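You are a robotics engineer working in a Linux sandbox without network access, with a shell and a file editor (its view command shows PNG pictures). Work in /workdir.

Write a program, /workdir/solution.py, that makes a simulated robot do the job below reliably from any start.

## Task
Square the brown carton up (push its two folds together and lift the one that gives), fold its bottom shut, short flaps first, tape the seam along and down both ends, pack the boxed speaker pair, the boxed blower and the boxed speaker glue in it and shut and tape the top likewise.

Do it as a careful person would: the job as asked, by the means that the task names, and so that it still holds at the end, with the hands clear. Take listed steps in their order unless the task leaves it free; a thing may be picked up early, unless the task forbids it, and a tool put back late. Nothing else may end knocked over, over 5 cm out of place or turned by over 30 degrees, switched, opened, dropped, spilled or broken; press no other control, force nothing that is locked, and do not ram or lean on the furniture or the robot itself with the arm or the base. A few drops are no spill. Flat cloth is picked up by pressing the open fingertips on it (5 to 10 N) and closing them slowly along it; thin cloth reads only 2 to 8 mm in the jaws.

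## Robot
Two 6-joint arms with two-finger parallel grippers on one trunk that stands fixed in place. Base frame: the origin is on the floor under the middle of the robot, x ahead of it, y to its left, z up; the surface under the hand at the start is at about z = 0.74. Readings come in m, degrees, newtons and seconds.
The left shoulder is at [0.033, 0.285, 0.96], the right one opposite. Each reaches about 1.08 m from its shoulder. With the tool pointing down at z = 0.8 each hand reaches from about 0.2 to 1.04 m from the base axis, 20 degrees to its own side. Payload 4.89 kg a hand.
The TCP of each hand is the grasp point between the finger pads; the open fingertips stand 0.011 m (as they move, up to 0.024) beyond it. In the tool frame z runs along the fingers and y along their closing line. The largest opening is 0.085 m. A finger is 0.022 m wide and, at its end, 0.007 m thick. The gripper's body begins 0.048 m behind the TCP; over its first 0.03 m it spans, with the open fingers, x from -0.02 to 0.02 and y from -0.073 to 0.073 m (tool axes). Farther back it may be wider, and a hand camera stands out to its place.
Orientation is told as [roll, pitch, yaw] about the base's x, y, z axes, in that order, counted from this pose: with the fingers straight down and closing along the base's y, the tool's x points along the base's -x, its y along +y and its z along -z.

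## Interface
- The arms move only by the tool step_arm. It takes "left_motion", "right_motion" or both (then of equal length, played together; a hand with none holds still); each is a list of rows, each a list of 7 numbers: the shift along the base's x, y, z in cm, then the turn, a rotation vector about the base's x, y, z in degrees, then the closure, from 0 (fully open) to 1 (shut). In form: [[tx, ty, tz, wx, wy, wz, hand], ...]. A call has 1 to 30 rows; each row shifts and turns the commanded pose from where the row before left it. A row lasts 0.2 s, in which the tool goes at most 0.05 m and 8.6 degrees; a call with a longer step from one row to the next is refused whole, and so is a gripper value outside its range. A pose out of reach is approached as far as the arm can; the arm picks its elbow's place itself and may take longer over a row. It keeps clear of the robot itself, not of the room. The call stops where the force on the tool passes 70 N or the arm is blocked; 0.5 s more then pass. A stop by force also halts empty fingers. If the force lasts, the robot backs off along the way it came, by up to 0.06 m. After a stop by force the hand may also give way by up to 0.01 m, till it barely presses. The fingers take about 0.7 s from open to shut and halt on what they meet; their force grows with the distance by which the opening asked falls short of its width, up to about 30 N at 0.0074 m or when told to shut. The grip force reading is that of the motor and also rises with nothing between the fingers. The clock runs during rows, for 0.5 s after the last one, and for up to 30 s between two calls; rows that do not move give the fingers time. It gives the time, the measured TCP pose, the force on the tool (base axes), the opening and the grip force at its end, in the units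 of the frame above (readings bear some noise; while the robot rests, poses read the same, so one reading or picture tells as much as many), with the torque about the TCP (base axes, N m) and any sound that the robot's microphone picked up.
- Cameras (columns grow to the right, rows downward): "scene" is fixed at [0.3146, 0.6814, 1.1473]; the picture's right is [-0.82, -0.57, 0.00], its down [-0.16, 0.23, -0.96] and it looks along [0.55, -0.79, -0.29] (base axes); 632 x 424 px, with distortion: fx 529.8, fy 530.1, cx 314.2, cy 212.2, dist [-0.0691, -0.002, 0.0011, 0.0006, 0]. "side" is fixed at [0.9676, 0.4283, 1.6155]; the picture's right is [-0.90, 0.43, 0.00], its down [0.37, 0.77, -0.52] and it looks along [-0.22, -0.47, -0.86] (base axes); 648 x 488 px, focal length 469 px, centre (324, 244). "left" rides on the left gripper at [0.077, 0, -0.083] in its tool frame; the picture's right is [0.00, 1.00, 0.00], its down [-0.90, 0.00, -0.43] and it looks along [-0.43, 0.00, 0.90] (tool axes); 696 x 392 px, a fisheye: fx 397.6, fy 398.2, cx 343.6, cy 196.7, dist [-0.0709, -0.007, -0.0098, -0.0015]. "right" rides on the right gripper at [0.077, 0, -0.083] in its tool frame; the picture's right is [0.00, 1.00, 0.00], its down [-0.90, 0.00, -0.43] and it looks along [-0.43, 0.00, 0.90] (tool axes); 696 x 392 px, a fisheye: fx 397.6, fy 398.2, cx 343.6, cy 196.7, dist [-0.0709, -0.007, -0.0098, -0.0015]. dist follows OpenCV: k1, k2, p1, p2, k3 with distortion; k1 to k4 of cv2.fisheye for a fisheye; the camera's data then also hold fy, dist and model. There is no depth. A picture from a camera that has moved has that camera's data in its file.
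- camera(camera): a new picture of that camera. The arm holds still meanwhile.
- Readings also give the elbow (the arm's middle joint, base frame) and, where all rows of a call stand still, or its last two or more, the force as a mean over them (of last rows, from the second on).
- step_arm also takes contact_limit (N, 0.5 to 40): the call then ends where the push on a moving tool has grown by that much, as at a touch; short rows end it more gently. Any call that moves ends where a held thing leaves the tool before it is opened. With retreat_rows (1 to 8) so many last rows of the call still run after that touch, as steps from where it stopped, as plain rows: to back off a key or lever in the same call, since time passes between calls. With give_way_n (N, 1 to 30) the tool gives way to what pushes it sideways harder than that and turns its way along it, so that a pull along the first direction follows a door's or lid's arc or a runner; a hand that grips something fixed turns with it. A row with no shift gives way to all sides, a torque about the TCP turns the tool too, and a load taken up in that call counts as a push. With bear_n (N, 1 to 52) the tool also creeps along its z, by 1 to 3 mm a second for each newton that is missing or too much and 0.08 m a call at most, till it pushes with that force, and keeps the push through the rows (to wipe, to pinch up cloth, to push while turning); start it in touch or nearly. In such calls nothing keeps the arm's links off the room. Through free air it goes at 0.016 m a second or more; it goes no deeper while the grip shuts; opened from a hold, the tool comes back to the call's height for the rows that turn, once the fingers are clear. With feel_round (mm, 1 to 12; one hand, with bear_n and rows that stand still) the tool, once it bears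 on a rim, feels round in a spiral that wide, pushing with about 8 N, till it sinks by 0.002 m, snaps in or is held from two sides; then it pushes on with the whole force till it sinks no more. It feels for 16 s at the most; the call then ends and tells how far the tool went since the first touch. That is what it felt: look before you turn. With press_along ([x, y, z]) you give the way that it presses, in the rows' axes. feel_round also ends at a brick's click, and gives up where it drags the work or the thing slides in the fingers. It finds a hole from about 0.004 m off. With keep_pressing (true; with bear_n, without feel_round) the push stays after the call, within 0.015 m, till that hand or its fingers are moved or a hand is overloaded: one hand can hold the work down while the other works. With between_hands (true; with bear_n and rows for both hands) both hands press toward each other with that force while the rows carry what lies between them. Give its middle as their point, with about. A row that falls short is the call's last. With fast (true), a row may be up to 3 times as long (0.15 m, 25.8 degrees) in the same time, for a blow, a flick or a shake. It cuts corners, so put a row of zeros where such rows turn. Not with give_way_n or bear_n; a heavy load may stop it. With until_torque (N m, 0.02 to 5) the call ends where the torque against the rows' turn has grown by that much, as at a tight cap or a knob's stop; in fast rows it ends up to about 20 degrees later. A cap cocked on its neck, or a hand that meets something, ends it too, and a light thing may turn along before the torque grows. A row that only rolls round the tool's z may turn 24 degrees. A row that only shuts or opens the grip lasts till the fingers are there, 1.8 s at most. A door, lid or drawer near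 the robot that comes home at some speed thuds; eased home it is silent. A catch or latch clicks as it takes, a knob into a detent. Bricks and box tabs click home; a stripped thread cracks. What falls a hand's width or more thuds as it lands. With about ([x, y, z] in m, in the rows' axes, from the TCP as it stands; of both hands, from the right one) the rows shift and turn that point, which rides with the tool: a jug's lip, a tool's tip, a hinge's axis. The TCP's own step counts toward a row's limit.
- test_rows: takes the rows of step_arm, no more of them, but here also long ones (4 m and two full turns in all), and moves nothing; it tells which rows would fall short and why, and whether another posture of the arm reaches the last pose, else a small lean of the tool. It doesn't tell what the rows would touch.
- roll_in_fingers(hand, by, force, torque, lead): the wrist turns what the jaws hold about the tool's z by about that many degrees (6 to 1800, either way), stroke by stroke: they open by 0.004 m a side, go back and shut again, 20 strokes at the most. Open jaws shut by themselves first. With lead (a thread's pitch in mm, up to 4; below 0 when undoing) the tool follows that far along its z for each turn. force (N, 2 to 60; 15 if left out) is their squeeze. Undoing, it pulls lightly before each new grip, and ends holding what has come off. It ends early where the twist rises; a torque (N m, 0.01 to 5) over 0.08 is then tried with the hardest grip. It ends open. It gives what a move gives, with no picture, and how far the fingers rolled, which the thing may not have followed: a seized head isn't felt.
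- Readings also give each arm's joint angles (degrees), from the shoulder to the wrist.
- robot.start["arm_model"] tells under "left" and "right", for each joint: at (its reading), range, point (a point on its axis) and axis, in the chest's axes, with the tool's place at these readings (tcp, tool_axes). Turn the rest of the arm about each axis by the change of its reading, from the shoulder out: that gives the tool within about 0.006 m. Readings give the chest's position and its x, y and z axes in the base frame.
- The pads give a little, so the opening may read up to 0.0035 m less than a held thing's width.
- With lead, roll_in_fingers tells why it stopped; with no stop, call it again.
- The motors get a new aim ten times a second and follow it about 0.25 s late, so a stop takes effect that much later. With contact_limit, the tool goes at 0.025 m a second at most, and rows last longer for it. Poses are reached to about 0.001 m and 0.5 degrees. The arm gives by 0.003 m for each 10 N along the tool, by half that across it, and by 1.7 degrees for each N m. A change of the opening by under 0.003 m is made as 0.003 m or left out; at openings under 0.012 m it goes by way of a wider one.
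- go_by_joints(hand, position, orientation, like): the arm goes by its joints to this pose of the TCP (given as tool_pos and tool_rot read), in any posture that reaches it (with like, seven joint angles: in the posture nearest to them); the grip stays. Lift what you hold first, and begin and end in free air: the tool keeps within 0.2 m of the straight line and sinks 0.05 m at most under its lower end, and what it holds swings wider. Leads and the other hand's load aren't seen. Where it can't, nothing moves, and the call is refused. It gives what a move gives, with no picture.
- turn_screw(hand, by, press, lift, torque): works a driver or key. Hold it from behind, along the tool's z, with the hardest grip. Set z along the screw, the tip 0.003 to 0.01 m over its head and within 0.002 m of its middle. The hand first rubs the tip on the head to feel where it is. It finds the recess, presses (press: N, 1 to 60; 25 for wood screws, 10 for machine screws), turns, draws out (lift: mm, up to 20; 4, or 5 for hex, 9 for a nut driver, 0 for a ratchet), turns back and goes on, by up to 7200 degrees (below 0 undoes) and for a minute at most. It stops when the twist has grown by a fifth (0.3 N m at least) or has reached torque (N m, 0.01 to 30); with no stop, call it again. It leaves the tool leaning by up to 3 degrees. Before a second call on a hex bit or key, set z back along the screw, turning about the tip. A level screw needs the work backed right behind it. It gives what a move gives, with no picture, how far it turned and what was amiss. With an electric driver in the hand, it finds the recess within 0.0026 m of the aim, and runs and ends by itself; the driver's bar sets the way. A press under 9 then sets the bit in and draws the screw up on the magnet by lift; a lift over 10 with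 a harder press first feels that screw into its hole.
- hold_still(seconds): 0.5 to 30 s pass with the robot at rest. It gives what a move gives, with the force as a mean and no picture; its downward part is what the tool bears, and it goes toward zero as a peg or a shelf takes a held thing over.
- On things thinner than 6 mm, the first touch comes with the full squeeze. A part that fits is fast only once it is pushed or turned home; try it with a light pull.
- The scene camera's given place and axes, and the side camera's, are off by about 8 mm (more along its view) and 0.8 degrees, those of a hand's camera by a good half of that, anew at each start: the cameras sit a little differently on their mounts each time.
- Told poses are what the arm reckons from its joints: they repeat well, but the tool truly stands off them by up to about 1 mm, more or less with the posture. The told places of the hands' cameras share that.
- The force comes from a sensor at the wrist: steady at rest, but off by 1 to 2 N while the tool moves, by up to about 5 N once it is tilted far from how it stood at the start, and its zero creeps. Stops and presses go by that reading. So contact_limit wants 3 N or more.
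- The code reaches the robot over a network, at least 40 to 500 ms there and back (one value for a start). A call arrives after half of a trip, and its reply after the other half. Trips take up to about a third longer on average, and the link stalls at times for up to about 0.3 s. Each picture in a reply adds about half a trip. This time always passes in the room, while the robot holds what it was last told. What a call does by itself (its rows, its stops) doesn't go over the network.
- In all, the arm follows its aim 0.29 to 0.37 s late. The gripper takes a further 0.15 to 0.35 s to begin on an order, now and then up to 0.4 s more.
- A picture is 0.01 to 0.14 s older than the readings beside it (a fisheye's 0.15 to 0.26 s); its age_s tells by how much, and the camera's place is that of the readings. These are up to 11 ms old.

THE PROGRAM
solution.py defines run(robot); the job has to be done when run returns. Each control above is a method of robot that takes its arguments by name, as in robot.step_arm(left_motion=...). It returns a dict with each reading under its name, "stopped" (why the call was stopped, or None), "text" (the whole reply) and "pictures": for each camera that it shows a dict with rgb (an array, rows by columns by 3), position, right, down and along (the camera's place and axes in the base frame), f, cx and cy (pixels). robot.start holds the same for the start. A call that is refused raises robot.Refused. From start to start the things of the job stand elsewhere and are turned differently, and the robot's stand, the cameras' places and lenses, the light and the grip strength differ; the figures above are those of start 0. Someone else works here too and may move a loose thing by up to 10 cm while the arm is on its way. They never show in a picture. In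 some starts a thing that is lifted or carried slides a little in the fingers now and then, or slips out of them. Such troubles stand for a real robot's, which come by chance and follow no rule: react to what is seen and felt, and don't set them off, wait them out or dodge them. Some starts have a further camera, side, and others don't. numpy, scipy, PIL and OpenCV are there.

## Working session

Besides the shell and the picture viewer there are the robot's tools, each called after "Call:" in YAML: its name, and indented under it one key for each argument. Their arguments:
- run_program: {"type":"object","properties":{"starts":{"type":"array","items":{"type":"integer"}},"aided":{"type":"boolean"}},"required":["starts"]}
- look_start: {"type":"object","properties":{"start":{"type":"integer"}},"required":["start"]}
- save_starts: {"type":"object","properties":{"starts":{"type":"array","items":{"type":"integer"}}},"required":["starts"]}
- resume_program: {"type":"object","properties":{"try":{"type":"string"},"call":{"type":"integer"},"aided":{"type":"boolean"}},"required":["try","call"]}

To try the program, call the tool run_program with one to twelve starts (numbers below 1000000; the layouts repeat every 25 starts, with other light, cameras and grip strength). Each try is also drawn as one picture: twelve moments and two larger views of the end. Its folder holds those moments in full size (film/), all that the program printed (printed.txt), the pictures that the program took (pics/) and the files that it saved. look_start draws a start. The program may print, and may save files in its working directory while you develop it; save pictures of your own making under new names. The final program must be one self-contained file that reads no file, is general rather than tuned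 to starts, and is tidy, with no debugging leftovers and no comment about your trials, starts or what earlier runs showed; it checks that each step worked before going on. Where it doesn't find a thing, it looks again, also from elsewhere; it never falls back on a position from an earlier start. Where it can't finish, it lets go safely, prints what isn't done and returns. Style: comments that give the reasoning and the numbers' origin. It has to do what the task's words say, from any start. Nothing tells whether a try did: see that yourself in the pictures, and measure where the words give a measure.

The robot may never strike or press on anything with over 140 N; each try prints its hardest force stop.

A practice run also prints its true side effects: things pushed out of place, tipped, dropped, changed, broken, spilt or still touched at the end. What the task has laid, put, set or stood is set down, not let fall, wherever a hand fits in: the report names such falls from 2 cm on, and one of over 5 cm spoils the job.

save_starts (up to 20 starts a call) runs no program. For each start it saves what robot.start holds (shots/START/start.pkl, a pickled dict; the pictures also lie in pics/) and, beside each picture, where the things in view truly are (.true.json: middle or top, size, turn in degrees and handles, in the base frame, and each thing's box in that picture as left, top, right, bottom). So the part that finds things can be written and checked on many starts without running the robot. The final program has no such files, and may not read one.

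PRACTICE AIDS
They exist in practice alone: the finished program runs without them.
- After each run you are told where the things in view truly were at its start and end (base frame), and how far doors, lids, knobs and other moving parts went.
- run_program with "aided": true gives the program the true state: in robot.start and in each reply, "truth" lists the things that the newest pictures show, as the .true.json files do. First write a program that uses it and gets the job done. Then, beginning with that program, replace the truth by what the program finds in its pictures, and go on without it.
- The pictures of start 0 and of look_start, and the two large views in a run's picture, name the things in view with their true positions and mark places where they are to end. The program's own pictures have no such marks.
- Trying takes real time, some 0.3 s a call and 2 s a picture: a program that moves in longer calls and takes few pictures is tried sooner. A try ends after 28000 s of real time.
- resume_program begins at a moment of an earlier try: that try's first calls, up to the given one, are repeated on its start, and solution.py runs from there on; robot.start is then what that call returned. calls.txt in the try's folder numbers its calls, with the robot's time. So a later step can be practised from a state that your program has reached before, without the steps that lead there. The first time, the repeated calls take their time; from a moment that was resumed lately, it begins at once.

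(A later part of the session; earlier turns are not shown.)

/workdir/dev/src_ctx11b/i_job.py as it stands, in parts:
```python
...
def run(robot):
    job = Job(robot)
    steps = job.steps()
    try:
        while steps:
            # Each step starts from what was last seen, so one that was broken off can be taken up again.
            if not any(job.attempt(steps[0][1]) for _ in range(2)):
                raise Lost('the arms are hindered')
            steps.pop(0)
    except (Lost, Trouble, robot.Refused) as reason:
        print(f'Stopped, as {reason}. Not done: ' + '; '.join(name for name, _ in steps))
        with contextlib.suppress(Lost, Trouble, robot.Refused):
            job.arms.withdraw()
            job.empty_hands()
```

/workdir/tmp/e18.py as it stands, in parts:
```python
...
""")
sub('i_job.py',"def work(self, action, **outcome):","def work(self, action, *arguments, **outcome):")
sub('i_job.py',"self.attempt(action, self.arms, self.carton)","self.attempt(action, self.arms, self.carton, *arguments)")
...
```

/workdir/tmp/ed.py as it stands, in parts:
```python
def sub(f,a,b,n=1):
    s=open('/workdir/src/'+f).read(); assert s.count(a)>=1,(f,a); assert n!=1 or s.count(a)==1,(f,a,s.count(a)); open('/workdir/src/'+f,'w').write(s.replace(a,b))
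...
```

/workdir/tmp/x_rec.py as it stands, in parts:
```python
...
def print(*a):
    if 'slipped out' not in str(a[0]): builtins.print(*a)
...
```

```bash
cd /workdir; sed -n 152,168p src/e_eyes.py; cat src/f_fold.py src/h_plan.py
```

```text
    def box_grip(self, box, grip):
        """Look from the right at the box that the left hand holds over the carton."""
        target = self.arms.aim['left'].p
        for offset in (vec(-0.17, -0.27, 0.17), vec(-0.08, -0.3, 0.22)):
            seen = self.grip('left', box, grip, self.shoot(right=view(target + offset, target)))
            if seen:
                return seen
        return None

    def is_inside(self, carton, box):
        """Whether half of the box's smallest face shows its colour inside the open carton."""
        picture, = self.shoot(left=view(carton.at(-0.05, 0, 0.24), carton.at(0.02, 0, -0.07)))
        cells = carton.place.put([grid(np.arange(-0.11, 0.11, 0.004), np.arange(-0.075, 0.075, 0.004), 0.04)])[0]
        # Only the full colour counts: the card in its own shade has half of the blower's.
        area = 0.004 ** 2 * (picture.sample(picture.likeness(box.colours), picture.pixels(cells)) > 0.8).sum()
        return area > box.size[1] * box.size[2] / 2

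# ---------------------------------------------------------------------------------------------
# Handling the carton
# ---------------------------------------------------------------------------------------------

def fold_finger(place, hand, y, z, lean=0):
    """A shut hand beside the lying carton, with the edge of its tips at y and its camera outward."""
    s = SIDE[hand]
    return tips(place.at(0, y, z), place.Q @ rot(X, -s * lean) @ rot(Z, -90 * s) @ DOWN, 0.0, -0.011)


def open_up(arms, carton, goal):
    """Push the flat carton's folds together, bring it to goal, and lift the right fold."""
    place, flat = carton.place, LENGTH + WIDTH

    def fingers(place, gap, z=0.001):
        return {'left': fold_finger(place, 'left', gap, z), 'right': fold_finger(place, 'right', -flat - gap, z)}

    arms.both(fingers(place, 0.009, 0.12), fingers(place, 0.009, 0.05))
    zero = arms.force('left') - arms.force('right')
    arms.both(fingers(place, 0.009), step=0.005, contact_limit=6)
    if max(arms.aim[hand].p[2] - fingers(place, 0)[hand].p[2] for hand in HANDS) > 0.003:
        raise Trouble('a finger came down on something beside the folds')
    arms.both(fingers(place, 0.002), step=0.003)
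    gap = arms.squeeze(lambda gap: fingers(place, gap), 0.002, place.Q @ Y, 12, zero)
    arms.both(*[fingers(place.toward(goal, k), gap, 0.002) for k in np.linspace(0, 1, 9)],
              fingers(goal, gap), step=0.012, turn=3)
    # Friction at the fingertip has to raise the fold, so the push must be firm.
    arms.squeeze(lambda gap: fingers(goal, gap), gap, goal.Q @ Y, 42, zero)
    arms.shift('right', 0.02 * Z, step=0.002)

    def under_fold(angle):
        """The right finger against the rising fold, 6 mm above its tip and 2 mm into it."""
        return fold_finger(goal, 'right', -LENGTH - WIDTH * cos(angle) - BOARD * sin(angle) + 0.002,
                           BOARD + WIDTH * sin(angle) - BOARD * cos(angle) - 0.006)

    arms.move(fold_finger(goal, 'left', -0.002, 0.001)._replace(rows=4), under_fold(18)._replace(rows=4))
    arms.move(right=[under_fold(angle) for angle in range(25, 61, 7)], step=0.01)
    arms.move(left=fold_finger(goal, 'left', -0.005, 0.014, 35), step=0.01, turn=4)
    # Card springs back by about half, so 100 degrees leave it standing at about 50.
    arms.move(right=[under_fold(angle) for angle in (*range(65, 101, 5), *range(90, 39, -10))], step=0.01)
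    arms.move(Pose(arms.aim['left'].p + goal.Q @ vec(0, 0.04, 0.06)),
              Pose(arms.aim['right'].p + goal.Q @ vec(0, -0.06, 0.08)), step=0.02)


def overbend(arms, carton):
    """Push the lying carton past square, so that it springs back to square.

    The right hand takes the upper right edge between its tips, which also keeps the carton down.
    """
    place, width = carton.place, 0.03
    furthest = 137  # the creases spring back by about 50 degrees

    def cradle(angle, depth=0.0):
        R = rot(X, min(50, 90 - angle / 2)) @ DOWN
        downward, normal = -R[:, 1], vec(0, -sin(angle), -cos(angle))
        # One tip lies on the top wall; slide it along until the other lies on the side wall.
        along = (BOARD - width * (downward @ normal) - BOARD * normal[2]) / normal[1]
        upper = vec(0, -LENGTH - WIDTH * cos(angle) + along, 2 * BOARD + WIDTH * sin(angle))
        return tips(place.at(*(upper + downward * width / 2 + R[:, 2] * depth)), place.Q @ R, width)

    now = carton.corner
    stop = fold_finger(place, 'left', 0.002 - 0.01 / math.tan(math.radians(now)), 0.016, 35)
    arms.move([fold_finger(place, 'left', 0.06, 0.14, 35), fold_finger(place, 'left', 0.02, 0.04, 35), stop],
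              [raised(cradle(now, -0.09), 0.05), cradle(now, -0.07), cradle(now, -0.02)], step=0.025)
    arms.move(right=cradle(now), step=0.005)
    arms.move(right=[cradle(angle) for angle in np.linspace(now, 95, 8)] + [cradle(102, 0.002)], step=0.01)
    arms.shift('left', place.Q @ vec(0, 0.13, 0.1), step=0.02)
    arms.move(right=[cradle(angle, 0.002) for angle in np.linspace(102, furthest, 5)], step=0.006)
    arms.move(right=[cradle(angle, 0.001) for angle in np.linspace(furthest, 90, 6)]
              + [cradle(85, -0.003), cradle(80, -0.003), cradle(75, -0.05)], step=0.01)


def move_carton(arms, carton, goal, goal_height, clear, tip=90):
    """Take the carton between both hands and tip it by that angle away from the robot.

    Its middle goes to goal by way of the height clear. Each hand touches with both tips, 60 mm
    apart, which keeps it from swinging.
    """
    start, start_height, half = carton.place, carton.waist, FLANK + BOARD / 2
    if carton.stance == 'lying':
        start = Place(*start.at(0, -LENGTH / 2 - WIDTH / 2 * cos(carton.corner), 0)[:2], start.heading)
        half = END + BOARD / 2

    def finger(hand, pitch, place, z, gap):
        R = place.Q @ rot(Y, -pitch) @ rot(X, -40 * SIDE[hand]) @ rot(Z, -90 * SIDE[hand]) @ DOWN
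        return tips(place.at(0, SIDE[hand] * (half + gap), z), R, 0.06, -0.011)

    # The further a hand leans back at first, the less it has to reach beyond the carton in the end.
    pitches = {hand: next((pitch for pitch in range(2 * tip // 3, 86, 5)
                           if span(hand, finger(hand, pitch - tip, goal, goal_height, 0)) < STRETCH - 0.005), None)
               for hand in HANDS}
    if None in pitches.values():
        raise Lost('the table is too far off to turn the carton on it')

    def hands(place, z, share, gap):
        return {hand: finger(hand, pitches[hand] - tip * share, place, z, gap) for hand in HANDS}

    arms.both(hands(start, start_height + 0.12, 0, 0.06), hands(start, start_height, 0, 0.025))
    zero = arms.force('left') - arms.force('right')
    arms.both(hands(start, start_height, 0, 0.001), step=0.005)
    # 9 N carry its 1 N with much to spare and do not bend the walls.
    gap = arms.squeeze(lambda gap: hands(start, start_height, 0, gap), 0.001, start.Q @ Y, 9, zero)
    arms.both(hands(start, clear, 0, gap), step=0.02)
    arms.both(*[hands(start.toward(goal, k), clear, k, gap) for k in np.linspace(0, 1, 16)])
    arms.both(hands(goal, goal_height + 0.01, 1, gap), step=0.015)
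    arms.both(hands(goal, goal_height - 0.002, 1, gap), step=0.004)
    arms.both(hands(goal, goal_height - 0.002, 1, 0.012), step=0.005)
    arms.both(hands(goal, goal_height + 0.03, 0.8, 0.035), hands(goal, goal_height + 0.12, 0.3, 0.07))


def swivel(arms, carton, goal):
    """Pinch both raised short flaps and set the carton down at goal. This keeps it square."""
    def hands(share, z, width, rows=1):
        now = carton._replace(place=carton.place.toward(goal, share))
        poses = {}
        for hand, s in SIDE.items():
            R = now.Q @ rot(X, 0 if s > 0 else 15) @ rot(Z, 90) @ DOWN
            poses[hand] = tips(now.at(-s * END, 0, z), R, 0.03)._replace(width=width, rows=rows)
        return poses

    arms.both(hands(0, 0.115, 0.04), hands(0, 0.095, 0.04))
    if arms.both(hands(0, 0.04, 0.04), step=0.005, contact_limit=6):
        raise Trouble('a finger came down on a flap')
    arms.both(hands(0, 0.04, 0.0, 6))
    if not all(0.0005 < arms.opening(hand) < 0.008 for hand in HANDS):
        raise Trouble('a short flap is not between the fingers')
    arms.both(*[hands(k, 0.044, 0.0) for k in np.linspace(0, 1, 15)], hands(1, 0.04, 0.0))
    arms.both(hands(1, 0.04, 0.03, 4), hands(1, 0.105, 0.03), step=0.02)


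def bend_short_flaps(arms, carton):
    """Fold both short flaps in at once, so that the pushes cancel and the light carton stays put."""
    def hands(angle, gap=0.0, up=0.0):
        poses = {}
        for hand, s in SIDE.items():
            # Leaning apart keeps the wrists clear of each other.
            ahead = -10 if s > 0 else 10 * min(1, angle / 60)
            R = carton.Q @ rot(X, -15 * s) @ rot(Y, ahead) @ rot(Z, 90 * s) @ DOWN
            off = BOARD / 2 + gap + 0.007 * cos(angle) + 0.004 * sin(angle)
            x, z = END - 0.052 * sin(angle) + off * cos(angle), 0.052 * cos(angle) + off * sin(angle)
            poses[hand] = tips(carton.at(-s * x, -s * 0.009, z - TUCK + up), R, 0.0)
        return poses

    arms.both(hands(0, 0.015, 0.06))
    if arms.both(hands(0, 0.015), step=0.005, contact_limit=6):
        raise Trouble('a finger came down on a flap')
    arms.both(*[hands(angle) for angle in range(0, 101, 10)], step=0.008)
    arms.both(hands(90), hands(75), hands(60), hands(45), hands(45, up=0.07), step=0.015)


def crease_near_flap(arms, carton):
    """Pinch the near flap flat against its wall. Only from that far does it spring back to level."""
    R = carton.Q @ rot(Z, 90) @ DOWN

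    def astride(width, z, outside=0.005, rows=1):
        return tips(carton.at(-END - BOARD / 2 - outside + width / 2, 0, z), R, width)._replace(rows=rows)

    arms.move(left=[astride(0.048, 0.11), astride(0.048, 0.06)])
    if arms.move(left=astride(0.048, -0.032), step=0.005, contact_limit=12):
        raise Trouble('a finger came down on the rim')
    arms.move(left=[astride(0.03, -0.032, 0, 4), astride(0.01, -0.032, 0, 8)])
    arms.move(left=astride(0.058, -0.032, rows=5))
    arms.move(left=astride(0.058, 0.1), step=0.02)


def fold_long_flaps(arms, carton):
    """Hold the far flap down and fold the long flaps over it, the left one first.

    The hand that is not folding presses on the carton, which would otherwise slide away.
    """
    Q = carton.Q

    def on_far_flap(z, width=0.036):
        """One tip on the far rim and the other, a little lower, on the flap."""
        return tips(carton.at(END - 0.023, -0.022, z - TUCK), Q @ rot(X, 5) @ rot(Y, -3) @ rot(Z, 90) @ DOWN, width)

    def on_long_flap(hand, angle, gap=0.0, up=0.0):
        s = SIDE[hand]
        R = Q @ rot(Y, -20 if s > 0 else 0) @ rot(X, -s * (30 if s > 0 else 35)) @ DOWN
        off = BOARD / 2 + gap + 0.006 * cos(angle) + 0.004 * sin(angle)
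        y, z = FLANK - 0.056 * sin(angle) + off * cos(angle), 0.056 * cos(angle) + off * sin(angle)
        return tips(carton.at(0.04, s * y, z + up), R, 0.0)

    def fold(hand):
        arms.one(hand, on_long_flap(hand, 0, 0.03, 0.06), on_long_flap(hand, 0, 0.012), step=0.025)
        zero = arms.force(hand)
        if arms.one(hand, *[on_long_flap(hand, angle) for angle in range(0, 86, 5)], step=0.005, contact_limit=12):
            raise Trouble(f'the {hand} flap is caught on a short flap')
        return zero

    arms.move(right=[on_far_flap(0.11), on_far_flap(0.07)])
    zero = arms.force('right')
    arms.move(right=on_far_flap(0.004), step=0.008)
    arms.press('right', -Z, 18, zero)
    arms.press('left', -Z, 15, fold('left'))
    arms.move(right=[on_far_flap(0.01, 0.04), on_far_flap(0.11, 0.04)], step=0.015)
    arms.press('right', -Z, 10, fold('right'))
    arms.both(*[{hand: on_long_flap(hand, angle, up=up) for hand in HANDS}
                for angle, up in ((80, 0), (65, 0), (50, 0), (35, 0), (35, 0.06))], step=0.012)


# ---------------------------------------------------------------------------------------------
# Making room: the boxes go to the left, where they are out of the way and can be picked up
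# ---------------------------------------------------------------------------------------------

def outline(heading, size):
    """Points around a rectangle about the origin, 25 mm apart at most."""
    corners = [vec(sx * size[0], sy * size[1], 0) / 2 for sx, sy in ((1, 1), (-1, 1), (-1, -1), (1, -1))]
    points = [np.linspace(a, b, math.ceil(norm(b - a) / 0.025), endpoint=False)
              for a, b in zip(corners, corners[1:] + corners[:1])]
    return (np.vstack(points) @ rot(Z, heading).T)[:, :2]


def distance_to(points, place, size):
    """How far points lie outside a rectangle (below zero: inside)."""
    over = np.abs((points - place[:2]) @ place.Q[:2, :2]) - np.asarray(size[:2]) / 2
    return norm(np.maximum(over, 0)) + np.minimum(over.max(-1), 0)


def footprint(carton):
    """The rectangle that the carton takes up when it is flat, or when it stands."""
    if carton.stance == 'lying':
        return carton.place.moved(-(LENGTH + WIDTH) / 2 * carton.Q @ Y), (HEIGHT + 2 * FLAP, LENGTH + WIDTH)
    return carton.place, (LENGTH + 2 * BOARD, WIDTH + 2 * BOARD)


def shortfall(wanted, value):
    return np.maximum(0, wanted - value)


def arrangements(boxes, table, carton):
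    """Some good plans of where the boxes should lie, each with its cost. Those that lie well stay."""
    anywhere = grid(np.arange(0.5, 1.05, 0.01), np.arange(0.1, 0.5, 0.01), 0).reshape(-1, 3)[:, :2]
    spots, shapes, costs = {}, {}, {}
    for name, place in boxes.items():
        spots[name] = np.vstack([place[:2], anywhere])
        shapes[name] = spots[name][:, None] + outline(place.heading, BOXES[name])
        way = norm(spots[name] - place[:2])
        # An upright hand reaches 0.88 m from its shoulder.
        costs[name] = (20 * shortfall(0.025, table.margin(shapes[name]).min(1))
                       + 8 * shortfall(norm(spots[name] - (MIRROR @ SHOULDER)[:2]), 0.88)
                       + 0.05 * way + 0.08 * (way > 0))
        gap = distance_to(shapes[name], *footprint(carton)).min(1)
        if carton.stance == 'lying':
            # The hands will work up to y = 0.15 beside the carton.
            costs[name] += 10 * shortfall(0.05, gap) + 10 * shortfall(0.15, shapes[name][..., 1].min(1))
        else:
            # The open hand stands out 50 mm beyond a box that it takes, and its camera 75 mm.
            costs[name] += 10 * shortfall(0.08, gap)

    def cost_among(name, others):
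        # A finger needs 20 mm between two boxes; ask for more, as sliding is not exact.
        return costs[name] + sum(6 * shortfall(0.035, distance_to(shapes[name], place, BOXES[other]).min(1))
                                 for other, place in others.items() if other != name)

    def plan():
        return {name: Place(*spots[name][picks[name]], boxes[name].heading) for name in boxes}

    # From where they are, and from random spots, each box in turn takes its best place among the others.
    chance = np.random.default_rng(0)
    for attempt in range(16):
        picks = {name: 0 if attempt == 0 else chance.choice(np.argsort(costs[name])[:150]) for name in boxes}
        for name in list(chance.permutation(list(boxes))) * 3:
            picks[name] = cost_among(name, plan()).argmin()
        yield sum(costs[name][picks[name]] + cost_among(name, plan())[picks[name]] for name in boxes), plan()


def freest_way(name, goal, boxes, carton):
    """How much a box rubs on other things at best on a way with one bend, and the legs of that way."""
    place, options = boxes[name], []
    x, y = vec(*goal[:2]) - place[:2]
    others = [footprint(carton)] + [(boxes[other], BOXES[other]) for other in boxes if other != name]
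    for bend in ((x / 2, y / 2), (0, y), (x, 0), (x / 2, y), (x, y / 2)):
        way = np.vstack([np.linspace((0, 0), bend, 12), np.linspace(bend, (x, y), 12)])
        swept = place[:2] + way[:, None] + outline(place.heading, BOXES[name])
        rub = sum(shortfall(0.01, distance_to(swept, *other).min(1)).sum() for other in others)
        legs = [vec(*bend, 0), vec(x - bend[0], y - bend[1], 0)]
        options.append((rub + 0.01 * sum(map(norm, legs)), legs))
    return min(options, key=lambda option: option[0])


def next_slide(boxes, table, carton):
    """The box to slide first, so that none gets in another's way, and the legs of its way; or None."""
    options = []
    for cost, plan in arrangements(boxes, table, carton):
        for order in itertools.permutations(name for name in boxes if boxes[name] != plan[name]):
            ways = [freest_way(name, plan[name], {**boxes, **{n: plan[n] for n in order[:k]}}, carton)
                    for k, name in enumerate(order)]
            options.append((cost + sum(rub for rub, _ in ways), (order[0], ways[0][1]) if order else None))
    return min(options, key=lambda option: option[0])[1]
```

```bash
cd /workdir/tmp; cat > e92.py <<'E'
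from ed import *
sub('i_job.py','''    except (Lost, Trouble, robot.Refused) as reason:
''','''    except Exception as reason:  # whatever it is, the hands must not stay pressing or holding
''')
sub('i_job.py','contextlib.suppress(Lost, Trouble, robot.Refused)','contextlib.suppress(Trouble, Lost, robot.Refused)')
E
python e92.py; cd ..; cat src/[a-y]_*.py > solution.py; python -m pyflakes solution.py 2>&1 | head; python -c "
import ast;s=open('solution.py').read();ast.parse(s);print(len(s.splitlines()),max(map(len,s.splitlines())))"; grep -n "open(\|pickle\|truth\|DEV" solution.py; cp solution.py dev/final_v1.py; cp -r src dev/src_ctx11c
```

```text
python3.13: No module named pyflakes
1897 118
```

Call:
run_program:
  starts: [100,101,102,103,104,105,106,107,108,109]

```text
start 100: the program ran to its end; ended at 1072 s after 548 calls; force stops 0; side effects: none; picture: runs/083_start100/film.png
truly, at the start (base frame, m): brown carton middle [0.784, -0.113, 0.742], turned -94.0 degrees; boxed speaker pair middle [0.91, 0.213, 0.755], turned -120.0 degrees; brown carton inside top [0.739, -0.11, 0.818], turned -94.0 degrees; boxed blower middle [0.737, 0.059, 0.755], turned 18.0 degrees; boxed speaker glue middle [0.832, 0.089, 0.758], turned -99.0 degrees; brown carton back bottom flap middle [0.686, -0.257, 0.751], turned to 0.0 degrees (shut 90.0, open 0.0); brown carton right bottom flap middle [0.688, -0.292, 0.744], turned to -0.0 degrees (shut 90.0, open 0.0); brown carton back wall middle [0.775, -0.262, 0.751], turned to 178.0 degrees (shut 90.0, open 0.0); brown carton right wall middle [0.772, -0.298, 0.744], turned to 2.0 degrees (shut 90.0, open 0.0); brown carton front bottom flap middle [0.695, -0.107, 0.742], turned to 0.0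 degrees (shut 90.0, open 0.0); brown carton left bottom flap middle [0.701, -0.072, 0.748], turned to 0.0 degrees (shut 90.0, open 0.0); brown carton back top flap middle [0.863, -0.268, 0.751], turned to 0.0 degrees (shut 90.0, open 0.0); brown carton right top flap middle [0.857, -0.303, 0.744], turned to -0.0 degrees (shut 90.0, open 0.0); brown carton left wall middle [0.786, -0.078, 0.748], turned to 2.0 degrees (shut 90.0, open 0.0); brown carton front top flap middle [0.873, -0.118, 0.742], turned to 0.0 degrees (shut 90.0, open 0.0); brown carton left top flap middle [0.871, -0.083, 0.748], turned to 0.0 degrees (shut 90.0, open 0.0)
truly, at the end (base frame, m): brown carton middle [0.706, -0.138, 0.792], turned 157.0 degrees; boxed speaker pair middle [0.751, -0.075, 0.762], turned 157.0 degrees; brown carton inside top [0.736, -0.068, 0.748], turned 157.0 degrees; boxed blower middle [0.737, -0.068, 0.792], turned -23.0 degrees; boxed speaker glue middle [0.802, -0.095, 0.795], turned -112.0 degrees; brown carton right top flap middle [0.666, -0.036, 0.836], turned to 94.1 degrees (shut 90.0, open 0.0); brown carton right wall middle [0.631, -0.023, 0.792], turned to 87.5 degrees (shut 90.0, open 0.0); brown carton back top flap middle [0.746, -0.03, 0.843], turned to 90.3 degrees (shut 90.0, open 0.0); brown carton front top flap middle [0.721, -0.103, 0.843], turned to 90.1 degrees (shut 90.0, open 0.0); brown carton back wall middle [0.761, 0.005, 0.792], turned to 92.5 degrees (shut 90.0, open 0.0); brown carton right bottom flap middle [0.666, -0.036, 0.745], turned to 89.7 degrees (shut 90.0, open 0.0); brown carton left top flap middle [0.801, -0.097, 0.839], turned to 90.0 degrees (shut 90.0, open 0.0); brown carton back bottom flap middle [0.746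, -0.03, 0.742], turned to 90.0 degrees (shut 90.0, open 0.0); brown carton front bottom flap middle [0.721, -0.103, 0.742], turned to 90.0 degrees (shut 90.0, open 0.0); brown carton left wall middle [0.836, -0.11, 0.792], turned to 87.5 degrees (shut 90.0, open 0.0); brown carton left bottom flap middle [0.801, -0.097, 0.745], turned to 89.7 degrees (shut 90.0, open 0.0)
truly, parts that move: brown carton back bottom flap turns from 90 (shut) to 0 (open) degrees: 0 at the start, -0.1 to 90.5 on the way, 90 at the end; brown carton right bottom flap turns from 90 (shut) to 0 (open) degrees: -0 at the start, -0 to 95.8 on the way, 89.7 at the end; brown carton back wall turns from 90 (shut) to 0 (open) degrees: 178 at the start, 45 to 178 on the way, 92.5 at the end; brown carton right wall turns from 90 (shut) to 0 (open) degrees: 2 at the start, 2 to 135 on the way, 87.5 at the end; brown carton front bottom flap turns from 90 (shut) to 0 (open) degrees: 0 at the start, 0 to 90.3 on the way, 90 at the end; brown carton left bottom flap turns from 90 (shut) to 0 (open) degrees: 0 at the start, 0 to 168.3 on the way, 89.7 at the end; brown carton back top flap turns from 90 (shut) to 0 (open) degrees: 0 at the start, 0 to 90.4 on the way, 90.3 at the end; brown carton right top flap turns from 90 (shut) to 0 (open) degrees: -0 at the start, -0 to 170.1 on the way, 94.1 at the end

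start 101: the program ran to its end; ended at 1134 s after 562 calls; force stops 0; side effects: none; picture: runs/083_start101/film.png
truly, at the start (base frame, m): brown carton middle [0.825, -0.181, 0.742], turned -98.0 degrees; boxed speaker pair middle [1.012, 0.18, 0.755], turned -15.0 degrees; brown carton inside top [0.781, -0.175, 0.818], turned -98.0 degrees; boxed blower middle [0.847, 0.049, 0.755], turned 53.0 degrees; boxed speaker glue middle [0.97, -0.025, 0.758], turned 63.0 degrees; brown carton back bottom flap middle [0.717, -0.317, 0.751], turned to 0.0 degrees (shut 90.0, open 0.0); brown carton right bottom flap middle [0.716, -0.353, 0.744], turned to -0.0 degrees (shut 90.0, open 0.0); brown carton front bottom flap middle [0.737, -0.169, 0.742], turned to 0.0 degrees (shut 90.0, open 0.0); brown carton back wall middle [0.805, -0.33, 0.751], turned to 178.0 degrees (shut 90.0, open 0.0); brown carton left bottom flap middle [0.746, -0.135, 0.748], turned to 0.0 degrees (shut 90.0, open 0.0); brown carton right wall middle [0.8, -0.365, 0.744], turned to 2.0 degrees (shut 90.0, open 0.0); brown carton left wall middle [0.83, -0.146, 0.748], turned to 2.0 degrees (shut 90.0, open 0.0); brown carton back top flap middle [0.893, -0.342, 0.751], turned to 0.0 degrees (shut 90.0, open 0.0)
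truly, at the end (base frame, m): brown carton middle [0.757, -0.14, 0.792], turned 157.0 degrees; boxed speaker pair middle [0.803, -0.076, 0.762], turned -22.0 degrees; brown carton inside top [0.787, -0.069, 0.748], turned 157.0 degrees; boxed blower middle [0.786, -0.067, 0.792], turned -23.0 degrees; boxed speaker glue middle [0.854, -0.097, 0.795], turned 67.0 degrees; brown carton right top flap middle [0.717, -0.038, 0.834], turned to 97.7 degrees (shut 90.0, open 0.0); brown carton right wall middle [0.681, -0.024, 0.792], turned to 87.4 degrees (shut 90.0, open 0.0); brown carton back top flap middle [0.796, -0.031, 0.843], turned to 90.3 degrees (shut 90.0, open 0.0); brown carton front top flap middle [0.772, -0.105, 0.843], turned to 90.2 degrees (shut 90.0, open 0.0); brown carton back wall middle [0.811, 0.004, 0.792], turned to 92.6 degrees (shut 90.0, open 0.0); brown carton right bottom flap middle [0.717, -0.038, 0.745], turned to 89.7 degrees (shut 90.0, open 0.0); brown carton left top flap middle [0.851, -0.098, 0.839], turned to 90.0 degrees (shut 90.0, open 0.0); brown carton back bottom flap middle [0.796, -0.031, 0.742], turned to 90.0 degrees (shut 90.0, open 0.0); brown carton front bottom flap middle [0.772, -0.105, 0.742], turned to 90.0 degrees (shut 90.0, open 0.0); brown carton left wall middle [0.887, -0.111, 0.792], turned to 87.4 degrees (shut 90.0, open 0.0); brown carton left bottom flap middle [0.851, -0.098, 0.745], turned to 89.7 degrees (shut 90.0, open 0.0)
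truly, parts that move: brown carton back bottom flap turns from 90 (shut) to 0 (open) degrees: 0 at the start, -1.3 to 90.5 on the way, 90 at the end; brown carton right bottom flap turns from 90 (shut) to 0 (open) degrees: -0 at the start, -0.2 to 99.2 on the way, 89.7 at the end; brown carton front bottom flap turns from 90 (shut) to 0 (open) degrees: 0 at the start, -1.5 to 90.3 on the way, 90 at the end; brown carton back wall turns from 90 (shut) to 0 (open) degrees: 178 at the start, 45 to 178 on the way, 92.6 at the end; brown carton left bottom flap turns from 90 (shut) to 0 (open) degrees: 0 at the start, -0.2 to 168.2 on the way, 89.7 at the end; brown carton right wall turns from 90 (shut) to 0 (open) degrees: 2 at the start, 2 to 135 on the way, 87.4 at the end; brown carton left wall turns from 90 (shut) to 0 (open) degrees: 2 at the start, 2 to 135 on the way, 87.4 at the end; brown carton back top flap turns from 90 (shut) to 0 (open) degrees: 0 at the start, 0 to 90.5 on the way, 90.3 at the end
Trouble: the thing to slide is not under the finger

start 102: the program ran to its end; ended at 1102 s after 548 calls; force stops 0; side effects: none; picture: runs/083_start102/film.png
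truly, at the start (base frame, m): brown carton middle [0.795, -0.145, 0.742], turned -98.0 degrees; boxed speaker pair middle [0.913, 0.156, 0.755], turned -106.0 degrees; brown carton inside top [0.751, -0.138, 0.818], turned -98.0 degrees; boxed blower middle [0.92, 0.013, 0.755], turned -94.0 degrees; boxed speaker glue middle [0.774, 0.155, 0.758], turned -168.0 degrees; brown carton back bottom flap middle [0.686, -0.28, 0.751], turned to 0.0 degrees (shut 90.0, open 0.0); brown carton right bottom flap middle [0.685, -0.315, 0.744], turned to -0.0 degrees (shut 90.0, open 0.0); brown carton front bottom flap middle [0.708, -0.132, 0.742], turned to 0.0 degrees (shut 90.0, open 0.0); brown carton left bottom flap middle [0.716, -0.098, 0.748], turned to 0.0 degrees (shut 90.0, open 0.0); brown carton back wall middle [0.774, -0.293, 0.751], turned to 178.0 degrees (shut 90.0, open 0.0); brown carton right wall middle [0.769, -0.328, 0.744], turned to 2.0 degrees (shut 90.0, open 0.0); brown carton left wall middle [0.8, -0.11, 0.748], turned to 2.0 degrees (shut 90.0, open 0.0); brown carton back top flap middle [0.862, -0.306, 0.751], turned to 0.0 degrees (shut 90.0, open 0.0)
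truly, at the end (base frame, m): brown carton middle [0.728, -0.143, 0.792], turned 158.0 degrees; boxed speaker pair middle [0.771, -0.079, 0.762], turned -22.0 degrees; brown carton inside top [0.757, -0.072, 0.748], turned 158.0 degrees; boxed blower middle [0.756, -0.074, 0.792], turned -22.0 degrees; boxed speaker glue middle [0.822, -0.1, 0.795], turned 158.0 degrees; brown carton right top flap middle [0.686, -0.041, 0.838], turned to 91.2 degrees (shut 90.0, open 0.0); brown carton right wall middle [0.65, -0.028, 0.792], turned to 87.4 degrees (shut 90.0, open 0.0); brown carton back top flap middle [0.766, -0.034, 0.843], turned to 90.3 degrees (shut 90.0, open 0.0); brown carton front top flap middle [0.742, -0.108, 0.843], turned to 90.2 degrees (shut 90.0, open 0.0); brown carton back wall middle [0.78, 0.002, 0.792], turned to 92.6 degrees (shut 90.0, open 0.0); brown carton right bottom flap middle [0.686, -0.041, 0.745], turned to 89.7 degrees (shut 90.0, open 0.0); brown carton left top flap middle [0.822, -0.1, 0.839], turned to 90.0 degrees (shut 90.0, open 0.0); brown carton back bottom flap middle [0.766, -0.034, 0.742], turned to 90.0 degrees (shut 90.0, open 0.0); brown carton front bottom flap middle [0.742, -0.108, 0.742], turned to 90.0 degrees (shut 90.0, open 0.0); brown carton left wall middle [0.857, -0.113, 0.792], turned to 87.4 degrees (shut 90.0, open 0.0); brown carton left bottom flap middle [0.822, -0.1, 0.745], turned to 89.7 degrees (shut 90.0, open 0.0)
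truly, parts that move: brown carton back bottom flap turns from 90 (shut) to 0 (open) degrees: 0 at the start, -1.3 to 90.3 on the way, 90 at the end; brown carton right bottom flap turns from 90 (shut) to 0 (open) degrees: -0 at the start, -0 to 100.2 on the way, 89.7 at the end; brown carton front bottom flap turns from 90 (shut) to 0 (open) degrees: 0 at the start, -1.5 to 90.3 on the way, 90 at the end; brown carton left bottom flap turns from 90 (shut) to 0 (open) degrees: 0 at the start, 0 to 160.7 on the way, 89.7 at the end; brown carton back wall turns from 90 (shut) to 0 (open) degrees: 178 at the start, 45 to 178 on the way, 92.6 at the end; brown carton right wall turns from 90 (shut) to 0 (open) degrees: 2 at the start, 2 to 135 on the way, 87.4 at the end; brown carton left wall turns from 90 (shut) to 0 (open) degrees: 2 at the start, 2 to 135 on the way, 87.4 at the end; brown carton back top flap turns from 90 (shut) to 0 (open) degrees: 0 at the start, 0 to 90.4 on the way, 90.3 at the end
Trouble: the tape has parted too soon

start 103: the program ran to its end; ended at 998 s after 549 calls; force stops 0; side effects: none; picture: runs/083_start103/film.png
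truly, at the start (base frame, m): brown carton middle [0.795, -0.225, 0.742], turned -90.0 degrees; boxed speaker pair middle [0.978, -0.008, 0.755], turned 20.0 degrees; brown carton inside top [0.75, -0.225, 0.818], turned -90.0 degrees; boxed blower middle [0.757, 0.099, 0.755], turned 148.0 degrees; boxed speaker glue middle [0.656, -0.025, 0.758], turned 168.0 degrees; brown carton back bottom flap middle [0.706, -0.375, 0.751], turned to 0.0 degrees (shut 90.0, open 0.0); brown carton right bottom flap middle [0.71, -0.41, 0.744], turned to -0.0 degrees (shut 90.0, open 0.0); brown carton back wall middle [0.795, -0.375, 0.751], turned to 178.0 degrees (shut 90.0, open 0.0); brown carton right wall middle [0.795, -0.41, 0.744], turned to 2.0 degrees (shut 90.0, open 0.0); brown carton front bottom flap middle [0.706, -0.225, 0.742], turned to 0.0 degrees (shut 90.0, open 0.0); brown carton left bottom flap middle [0.71, -0.19, 0.748], turned to 0.0 degrees (shut 90.0, open 0.0); brown carton back top flap middle [0.884, -0.375, 0.751], turned to 0.0 degrees (shut 90.0, open 0.0); brown carton right top flap middle [0.88, -0.41, 0.744], turned to -0.0 degrees (shut 90.0, open 0.0); brown carton left wall middle [0.795, -0.19, 0.748], turned to 2.0 degrees (shut 90.0, open 0.0); red tape gun middle [0.809, -0.646, 0.769], turned 10.0 degrees
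truly, at the end (base frame, m): brown carton middle [0.673, -0.15, 0.792], turned 160.0 degrees; boxed speaker pair middle [0.716, -0.083, 0.762], turned -21.0 degrees; brown carton inside top [0.7, -0.078, 0.748], turned 160.0 degrees; boxed blower middle [0.701, -0.078, 0.792], turned 159.0 degrees; boxed speaker glue middle [0.768, -0.103, 0.795], turned 160.0 degrees; brown carton right top flap middle [0.628, -0.05, 0.838], turned to 91.8 degrees (shut 90.0, open 0.0); brown carton right wall middle [0.592, -0.038, 0.792], turned to 87.4 degrees (shut 90.0, open 0.0); brown carton back top flap middle [0.707, -0.04, 0.843], turned to 90.3 degrees (shut 90.0, open 0.0); brown carton front top flap middle [0.686, -0.114, 0.843], turned to 90.1 degrees (shut 90.0, open 0.0); brown carton back wall middle [0.721, -0.004, 0.792], turned to 92.6 degrees (shut 90.0, open 0.0); brown carton right bottom flap middle [0.628, -0.05, 0.745], turned to 89.7 degrees (shut 90.0, open 0.0); brown carton left top flap middle [0.765, -0.104, 0.839], turned to 90.0 degrees (shut 90.0, open 0.0); brown carton back bottom flap middle [0.707, -0.04, 0.742], turned to 90.0 degrees (shut 90.0, open 0.0); brown carton front bottom flap middle [0.686, -0.114, 0.742], turned to 90.0 degrees (shut 90.0, open 0.0); brown carton left wall middle [0.802, -0.116, 0.792], turned to 87.4 degrees (shut 90.0, open 0.0); brown carton left bottom flap middle [0.765, -0.104, 0.745], turned to 89.7 degrees (shut 90.0, open 0.0)
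truly, parts that move: brown carton back bottom flap turns from 90 (shut) to 0 (open) degrees: 0 at the start, -0.8 to 90.4 on the way, 90 at the end; brown carton right bottom flap turns from 90 (shut) to 0 (open) degrees: -0 at the start, -0 to 99.4 on the way, 89.7 at the end; brown carton back wall turns from 90 (shut) to 0 (open) degrees: 178 at the start, 45 to 178 on the way, 92.6 at the end; brown carton right wall turns from 90 (shut) to 0 (open) degrees: 2 at the start, 2 to 135 on the way, 87.4 at the end; brown carton front bottom flap turns from 90 (shut) to 0 (open) degrees: 0 at the start, -1.5 to 90.3 on the way, 90 at the end; brown carton left bottom flap turns from 90 (shut) to 0 (open) degrees: 0 at the start, -0.1 to 162.2 on the way, 89.7 at the end; brown carton back top flap turns from 90 (shut) to 0 (open) degrees: 0 at the start, -0.3 to 90.4 on the way, 90.3 at the end; brown carton right top flap turns from 90 (shut) to 0 (open) degrees: -0 at the start, -0 to 167.4 on the way, 91.8 at the end

start 104: the program ran to its end; ended at 1056 s after 550 calls; force stops 0; side effects: none; picture: runs/083_start104/film.png
truly, at the start (base frame, m): brown carton middle [0.806, -0.216, 0.742], turned -83.0 degrees; boxed speaker pair middle [1.026, 0.138, 0.755], turned 150.0 degrees; brown carton inside top [0.762, -0.221, 0.818], turned -83.0 degrees; boxed blower middle [0.768, 0.18, 0.755], turned 77.0 degrees; boxed speaker glue middle [0.717, 0.066, 0.758], turned 135.0 degrees; brown carton back bottom flap middle [0.735, -0.375, 0.751], turned to 0.0 degrees (shut 90.0, open 0.0); brown carton front bottom flap middle [0.718, -0.226, 0.742], turned to 0.0 degrees (shut 90.0, open 0.0); brown carton right bottom flap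 middle [0.743, -0.409, 0.744], turned to -0.0 degrees (shut 90.0, open 0.0); brown carton left bottom flap middle [0.718, -0.191, 0.748], turned to 0.0 degrees (shut 90.0, open 0.0); brown carton back wall middle [0.823, -0.365, 0.751], turned to 178.0 degrees (shut 90.0, open 0.0); brown carton left wall middle [0.802, -0.181, 0.748], turned to 2.0 degrees (shut 90.0, open 0.0)
truly, at the end (base frame, m): brown carton middle [0.705, -0.14, 0.792], turned 157.0 degrees; boxed speaker pair middle [0.752, -0.075, 0.762], turned 157.0 degrees; brown carton inside top [0.735, -0.069, 0.748], turned 157.0 degrees; boxed blower middle [0.733, -0.067, 0.792], turned 157.0 degrees; boxed speaker glue middle [0.802, -0.096, 0.795], turned 157.0 degrees; brown carton right top flap middle [0.665, -0.037, 0.838], turned to 91.7 degrees (shut 90.0, open 0.0); brown carton right wall middle [0.629, -0.024, 0.792], turned to 87.5 degrees (shut 90.0, open 0.0); brown carton back top flap middle [0.744, -0.031, 0.843], turned to 90.3 degrees (shut 90.0, open 0.0); brown carton front top flap middle [0.72, -0.104, 0.843], turned to 90.2 degrees (shut 90.0, open 0.0); brown carton back wall middle [0.759, 0.004, 0.792], turned to 92.5 degrees (shut 90.0, open 0.0); brown carton left top flap middle [0.799, -0.098, 0.839], turned to 90.0 degrees (shut 90.0, open 0.0); brown carton back bottom flap middle [0.744, -0.031, 0.742], turned to 90.0 degrees (shut 90.0, open 0.0); brown carton front bottom flap middle [0.72, -0.104, 0.742], turned to 90.0 degrees (shut 90.0, open 0.0); brown carton left wall middle [0.835, -0.112, 0.792], turned to 87.5 degrees (shut 90.0, open 0.0); brown carton left bottom flap middle [0.799, -0.098, 0.745], turned to 89.7 degrees (shut 90.0, open 0.0)
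truly, parts that move: brown carton back bottom flap turns from 90 (shut) to 0 (open) degrees: 0 at the start, -0.1 to 90.3 on the way, 90 at the end; brown carton front bottom flap turns from 90 (shut) to 0 (open) degrees: 0 at the start, 0 to 90.3 on the way, 90 at the end; brown carton right bottom flap turns from 90 (shut) to 0 (open) degrees: -0 at the start, -0.2 to 99.4 on the way, 89.7 at the end; brown carton left bottom flap turns from 90 (shut) to 0 (open) degrees: 0 at the start, -0.1 to 163 on the way, 89.7 at the end; brown carton back wall turns from 90 (shut) to 0 (open) degrees: 178 at the start, 45 to 178 on the way, 92.5 at the end; brown carton left wall turns from 90 (shut) to 0 (open) degrees: 2 at the start, 2 to 135 on the way, 87.5 at the end; brown carton back top flap turns from 90 (shut) to 0 (open) degrees: 0 at the start, -0.5 to 90.4 on the way, 90.3 at the end; brown carton left top flap turns from 90 (shut) to 0 (open) degrees: 0 at the start, 0 to 97.6 on the way, 90 at the end

start 105: the program ran to its end; ended at 983 s after 547 calls; force stops 0; side effects: none; picture: runs/083_start105/film.png
truly, at the start (base frame, m): brown carton middle [0.724, -0.176, 0.742], turned -83.0 degrees; boxed speaker pair middle [0.994, 0.118, 0.755], turned 122.0 degrees; brown carton inside top [0.679, -0.181, 0.818], turned -83.0 degrees; boxed blower middle [0.868, 0.057, 0.755], turned -34.0 degrees; boxed speaker glue middle [0.736, 0.01, 0.758], turned -73.0 degrees; brown carton back bottom flap middle [0.652, -0.335, 0.751], turned to 0.0 degrees (shut 90.0, open 0.0); brown carton back wall middle [0.741, -0.325, 0.751], turned to 178.0 degrees (shut 90.0, open 0.0); brown carton back top flap middle [0.829, -0.315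, 0.751], turned to 0.0 degrees (shut 90.0, open 0.0); brown carton front bottom flap middle [0.635, -0.186, 0.742], turned to 0.0 degrees (shut 90.0, open 0.0); brown carton left bottom flap middle [0.635, -0.151, 0.748], turned to 0.0 degrees (shut 90.0, open 0.0); brown carton left wall middle [0.72, -0.141, 0.748], turned to 2.0 degrees (shut 90.0, open 0.0); brown carton left top flap middle [0.804, -0.132, 0.748], turned to 0.0 degrees (shut 90.0, open 0.0); brown carton front top flap middle [0.812, -0.166, 0.742], turned to 0.0 degrees (shut 90.0, open 0.0); red tape gun middle [0.92, -0.603, 0.769], turned 9.0 degrees
truly, at the end (base frame, m): brown carton middle [0.667, -0.137, 0.792], turned 156.0 degrees; boxed speaker pair middle [0.712, -0.073, 0.762], turned 155.0 degrees; brown carton inside top [0.698, -0.067, 0.748], turned 156.0 degrees; boxed blower middle [0.699, -0.067, 0.792], turned -25.0 degrees; boxed speaker glue middle [0.764, -0.097, 0.795], turned -113.0 degrees; brown carton right top flap middle [0.629, -0.034, 0.838], turned to 91.3 degrees (shut 90.0, open 0.0); brown carton right wall middle [0.594, -0.02, 0.792], turned to 87.5 degrees (shut 90.0, open 0.0); brown carton back top flap middle [0.708, -0.03, 0.843], turned to 90.3 degrees (shut 90.0, open 0.0); brown carton front top flap middle [0.683, -0.103, 0.843], turned to 90.1 degrees (shut 90.0, open 0.0); brown carton back wall middle [0.724, 0.005, 0.792], turned to 92.5 degrees (shut 90.0, open 0.0); brown carton left top flap middle [0.762, -0.098, 0.839], turned to 90.0 degrees (shut 90.0, open 0.0); brown carton back bottom flap middle [0.708, -0.03, 0.742], turned to 90.0 degrees (shut 90.0, open 0.0); brown carton front bottom flap middle [0.683, -0.103, 0.742],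 turned to 90.0 degrees (shut 90.0, open 0.0); brown carton left wall middle [0.798, -0.112, 0.792], turned to 87.5 degrees (shut 90.0, open 0.0); brown carton left bottom flap middle [0.762, -0.098, 0.745], turned to 89.7 degrees (shut 90.0, open 0.0)
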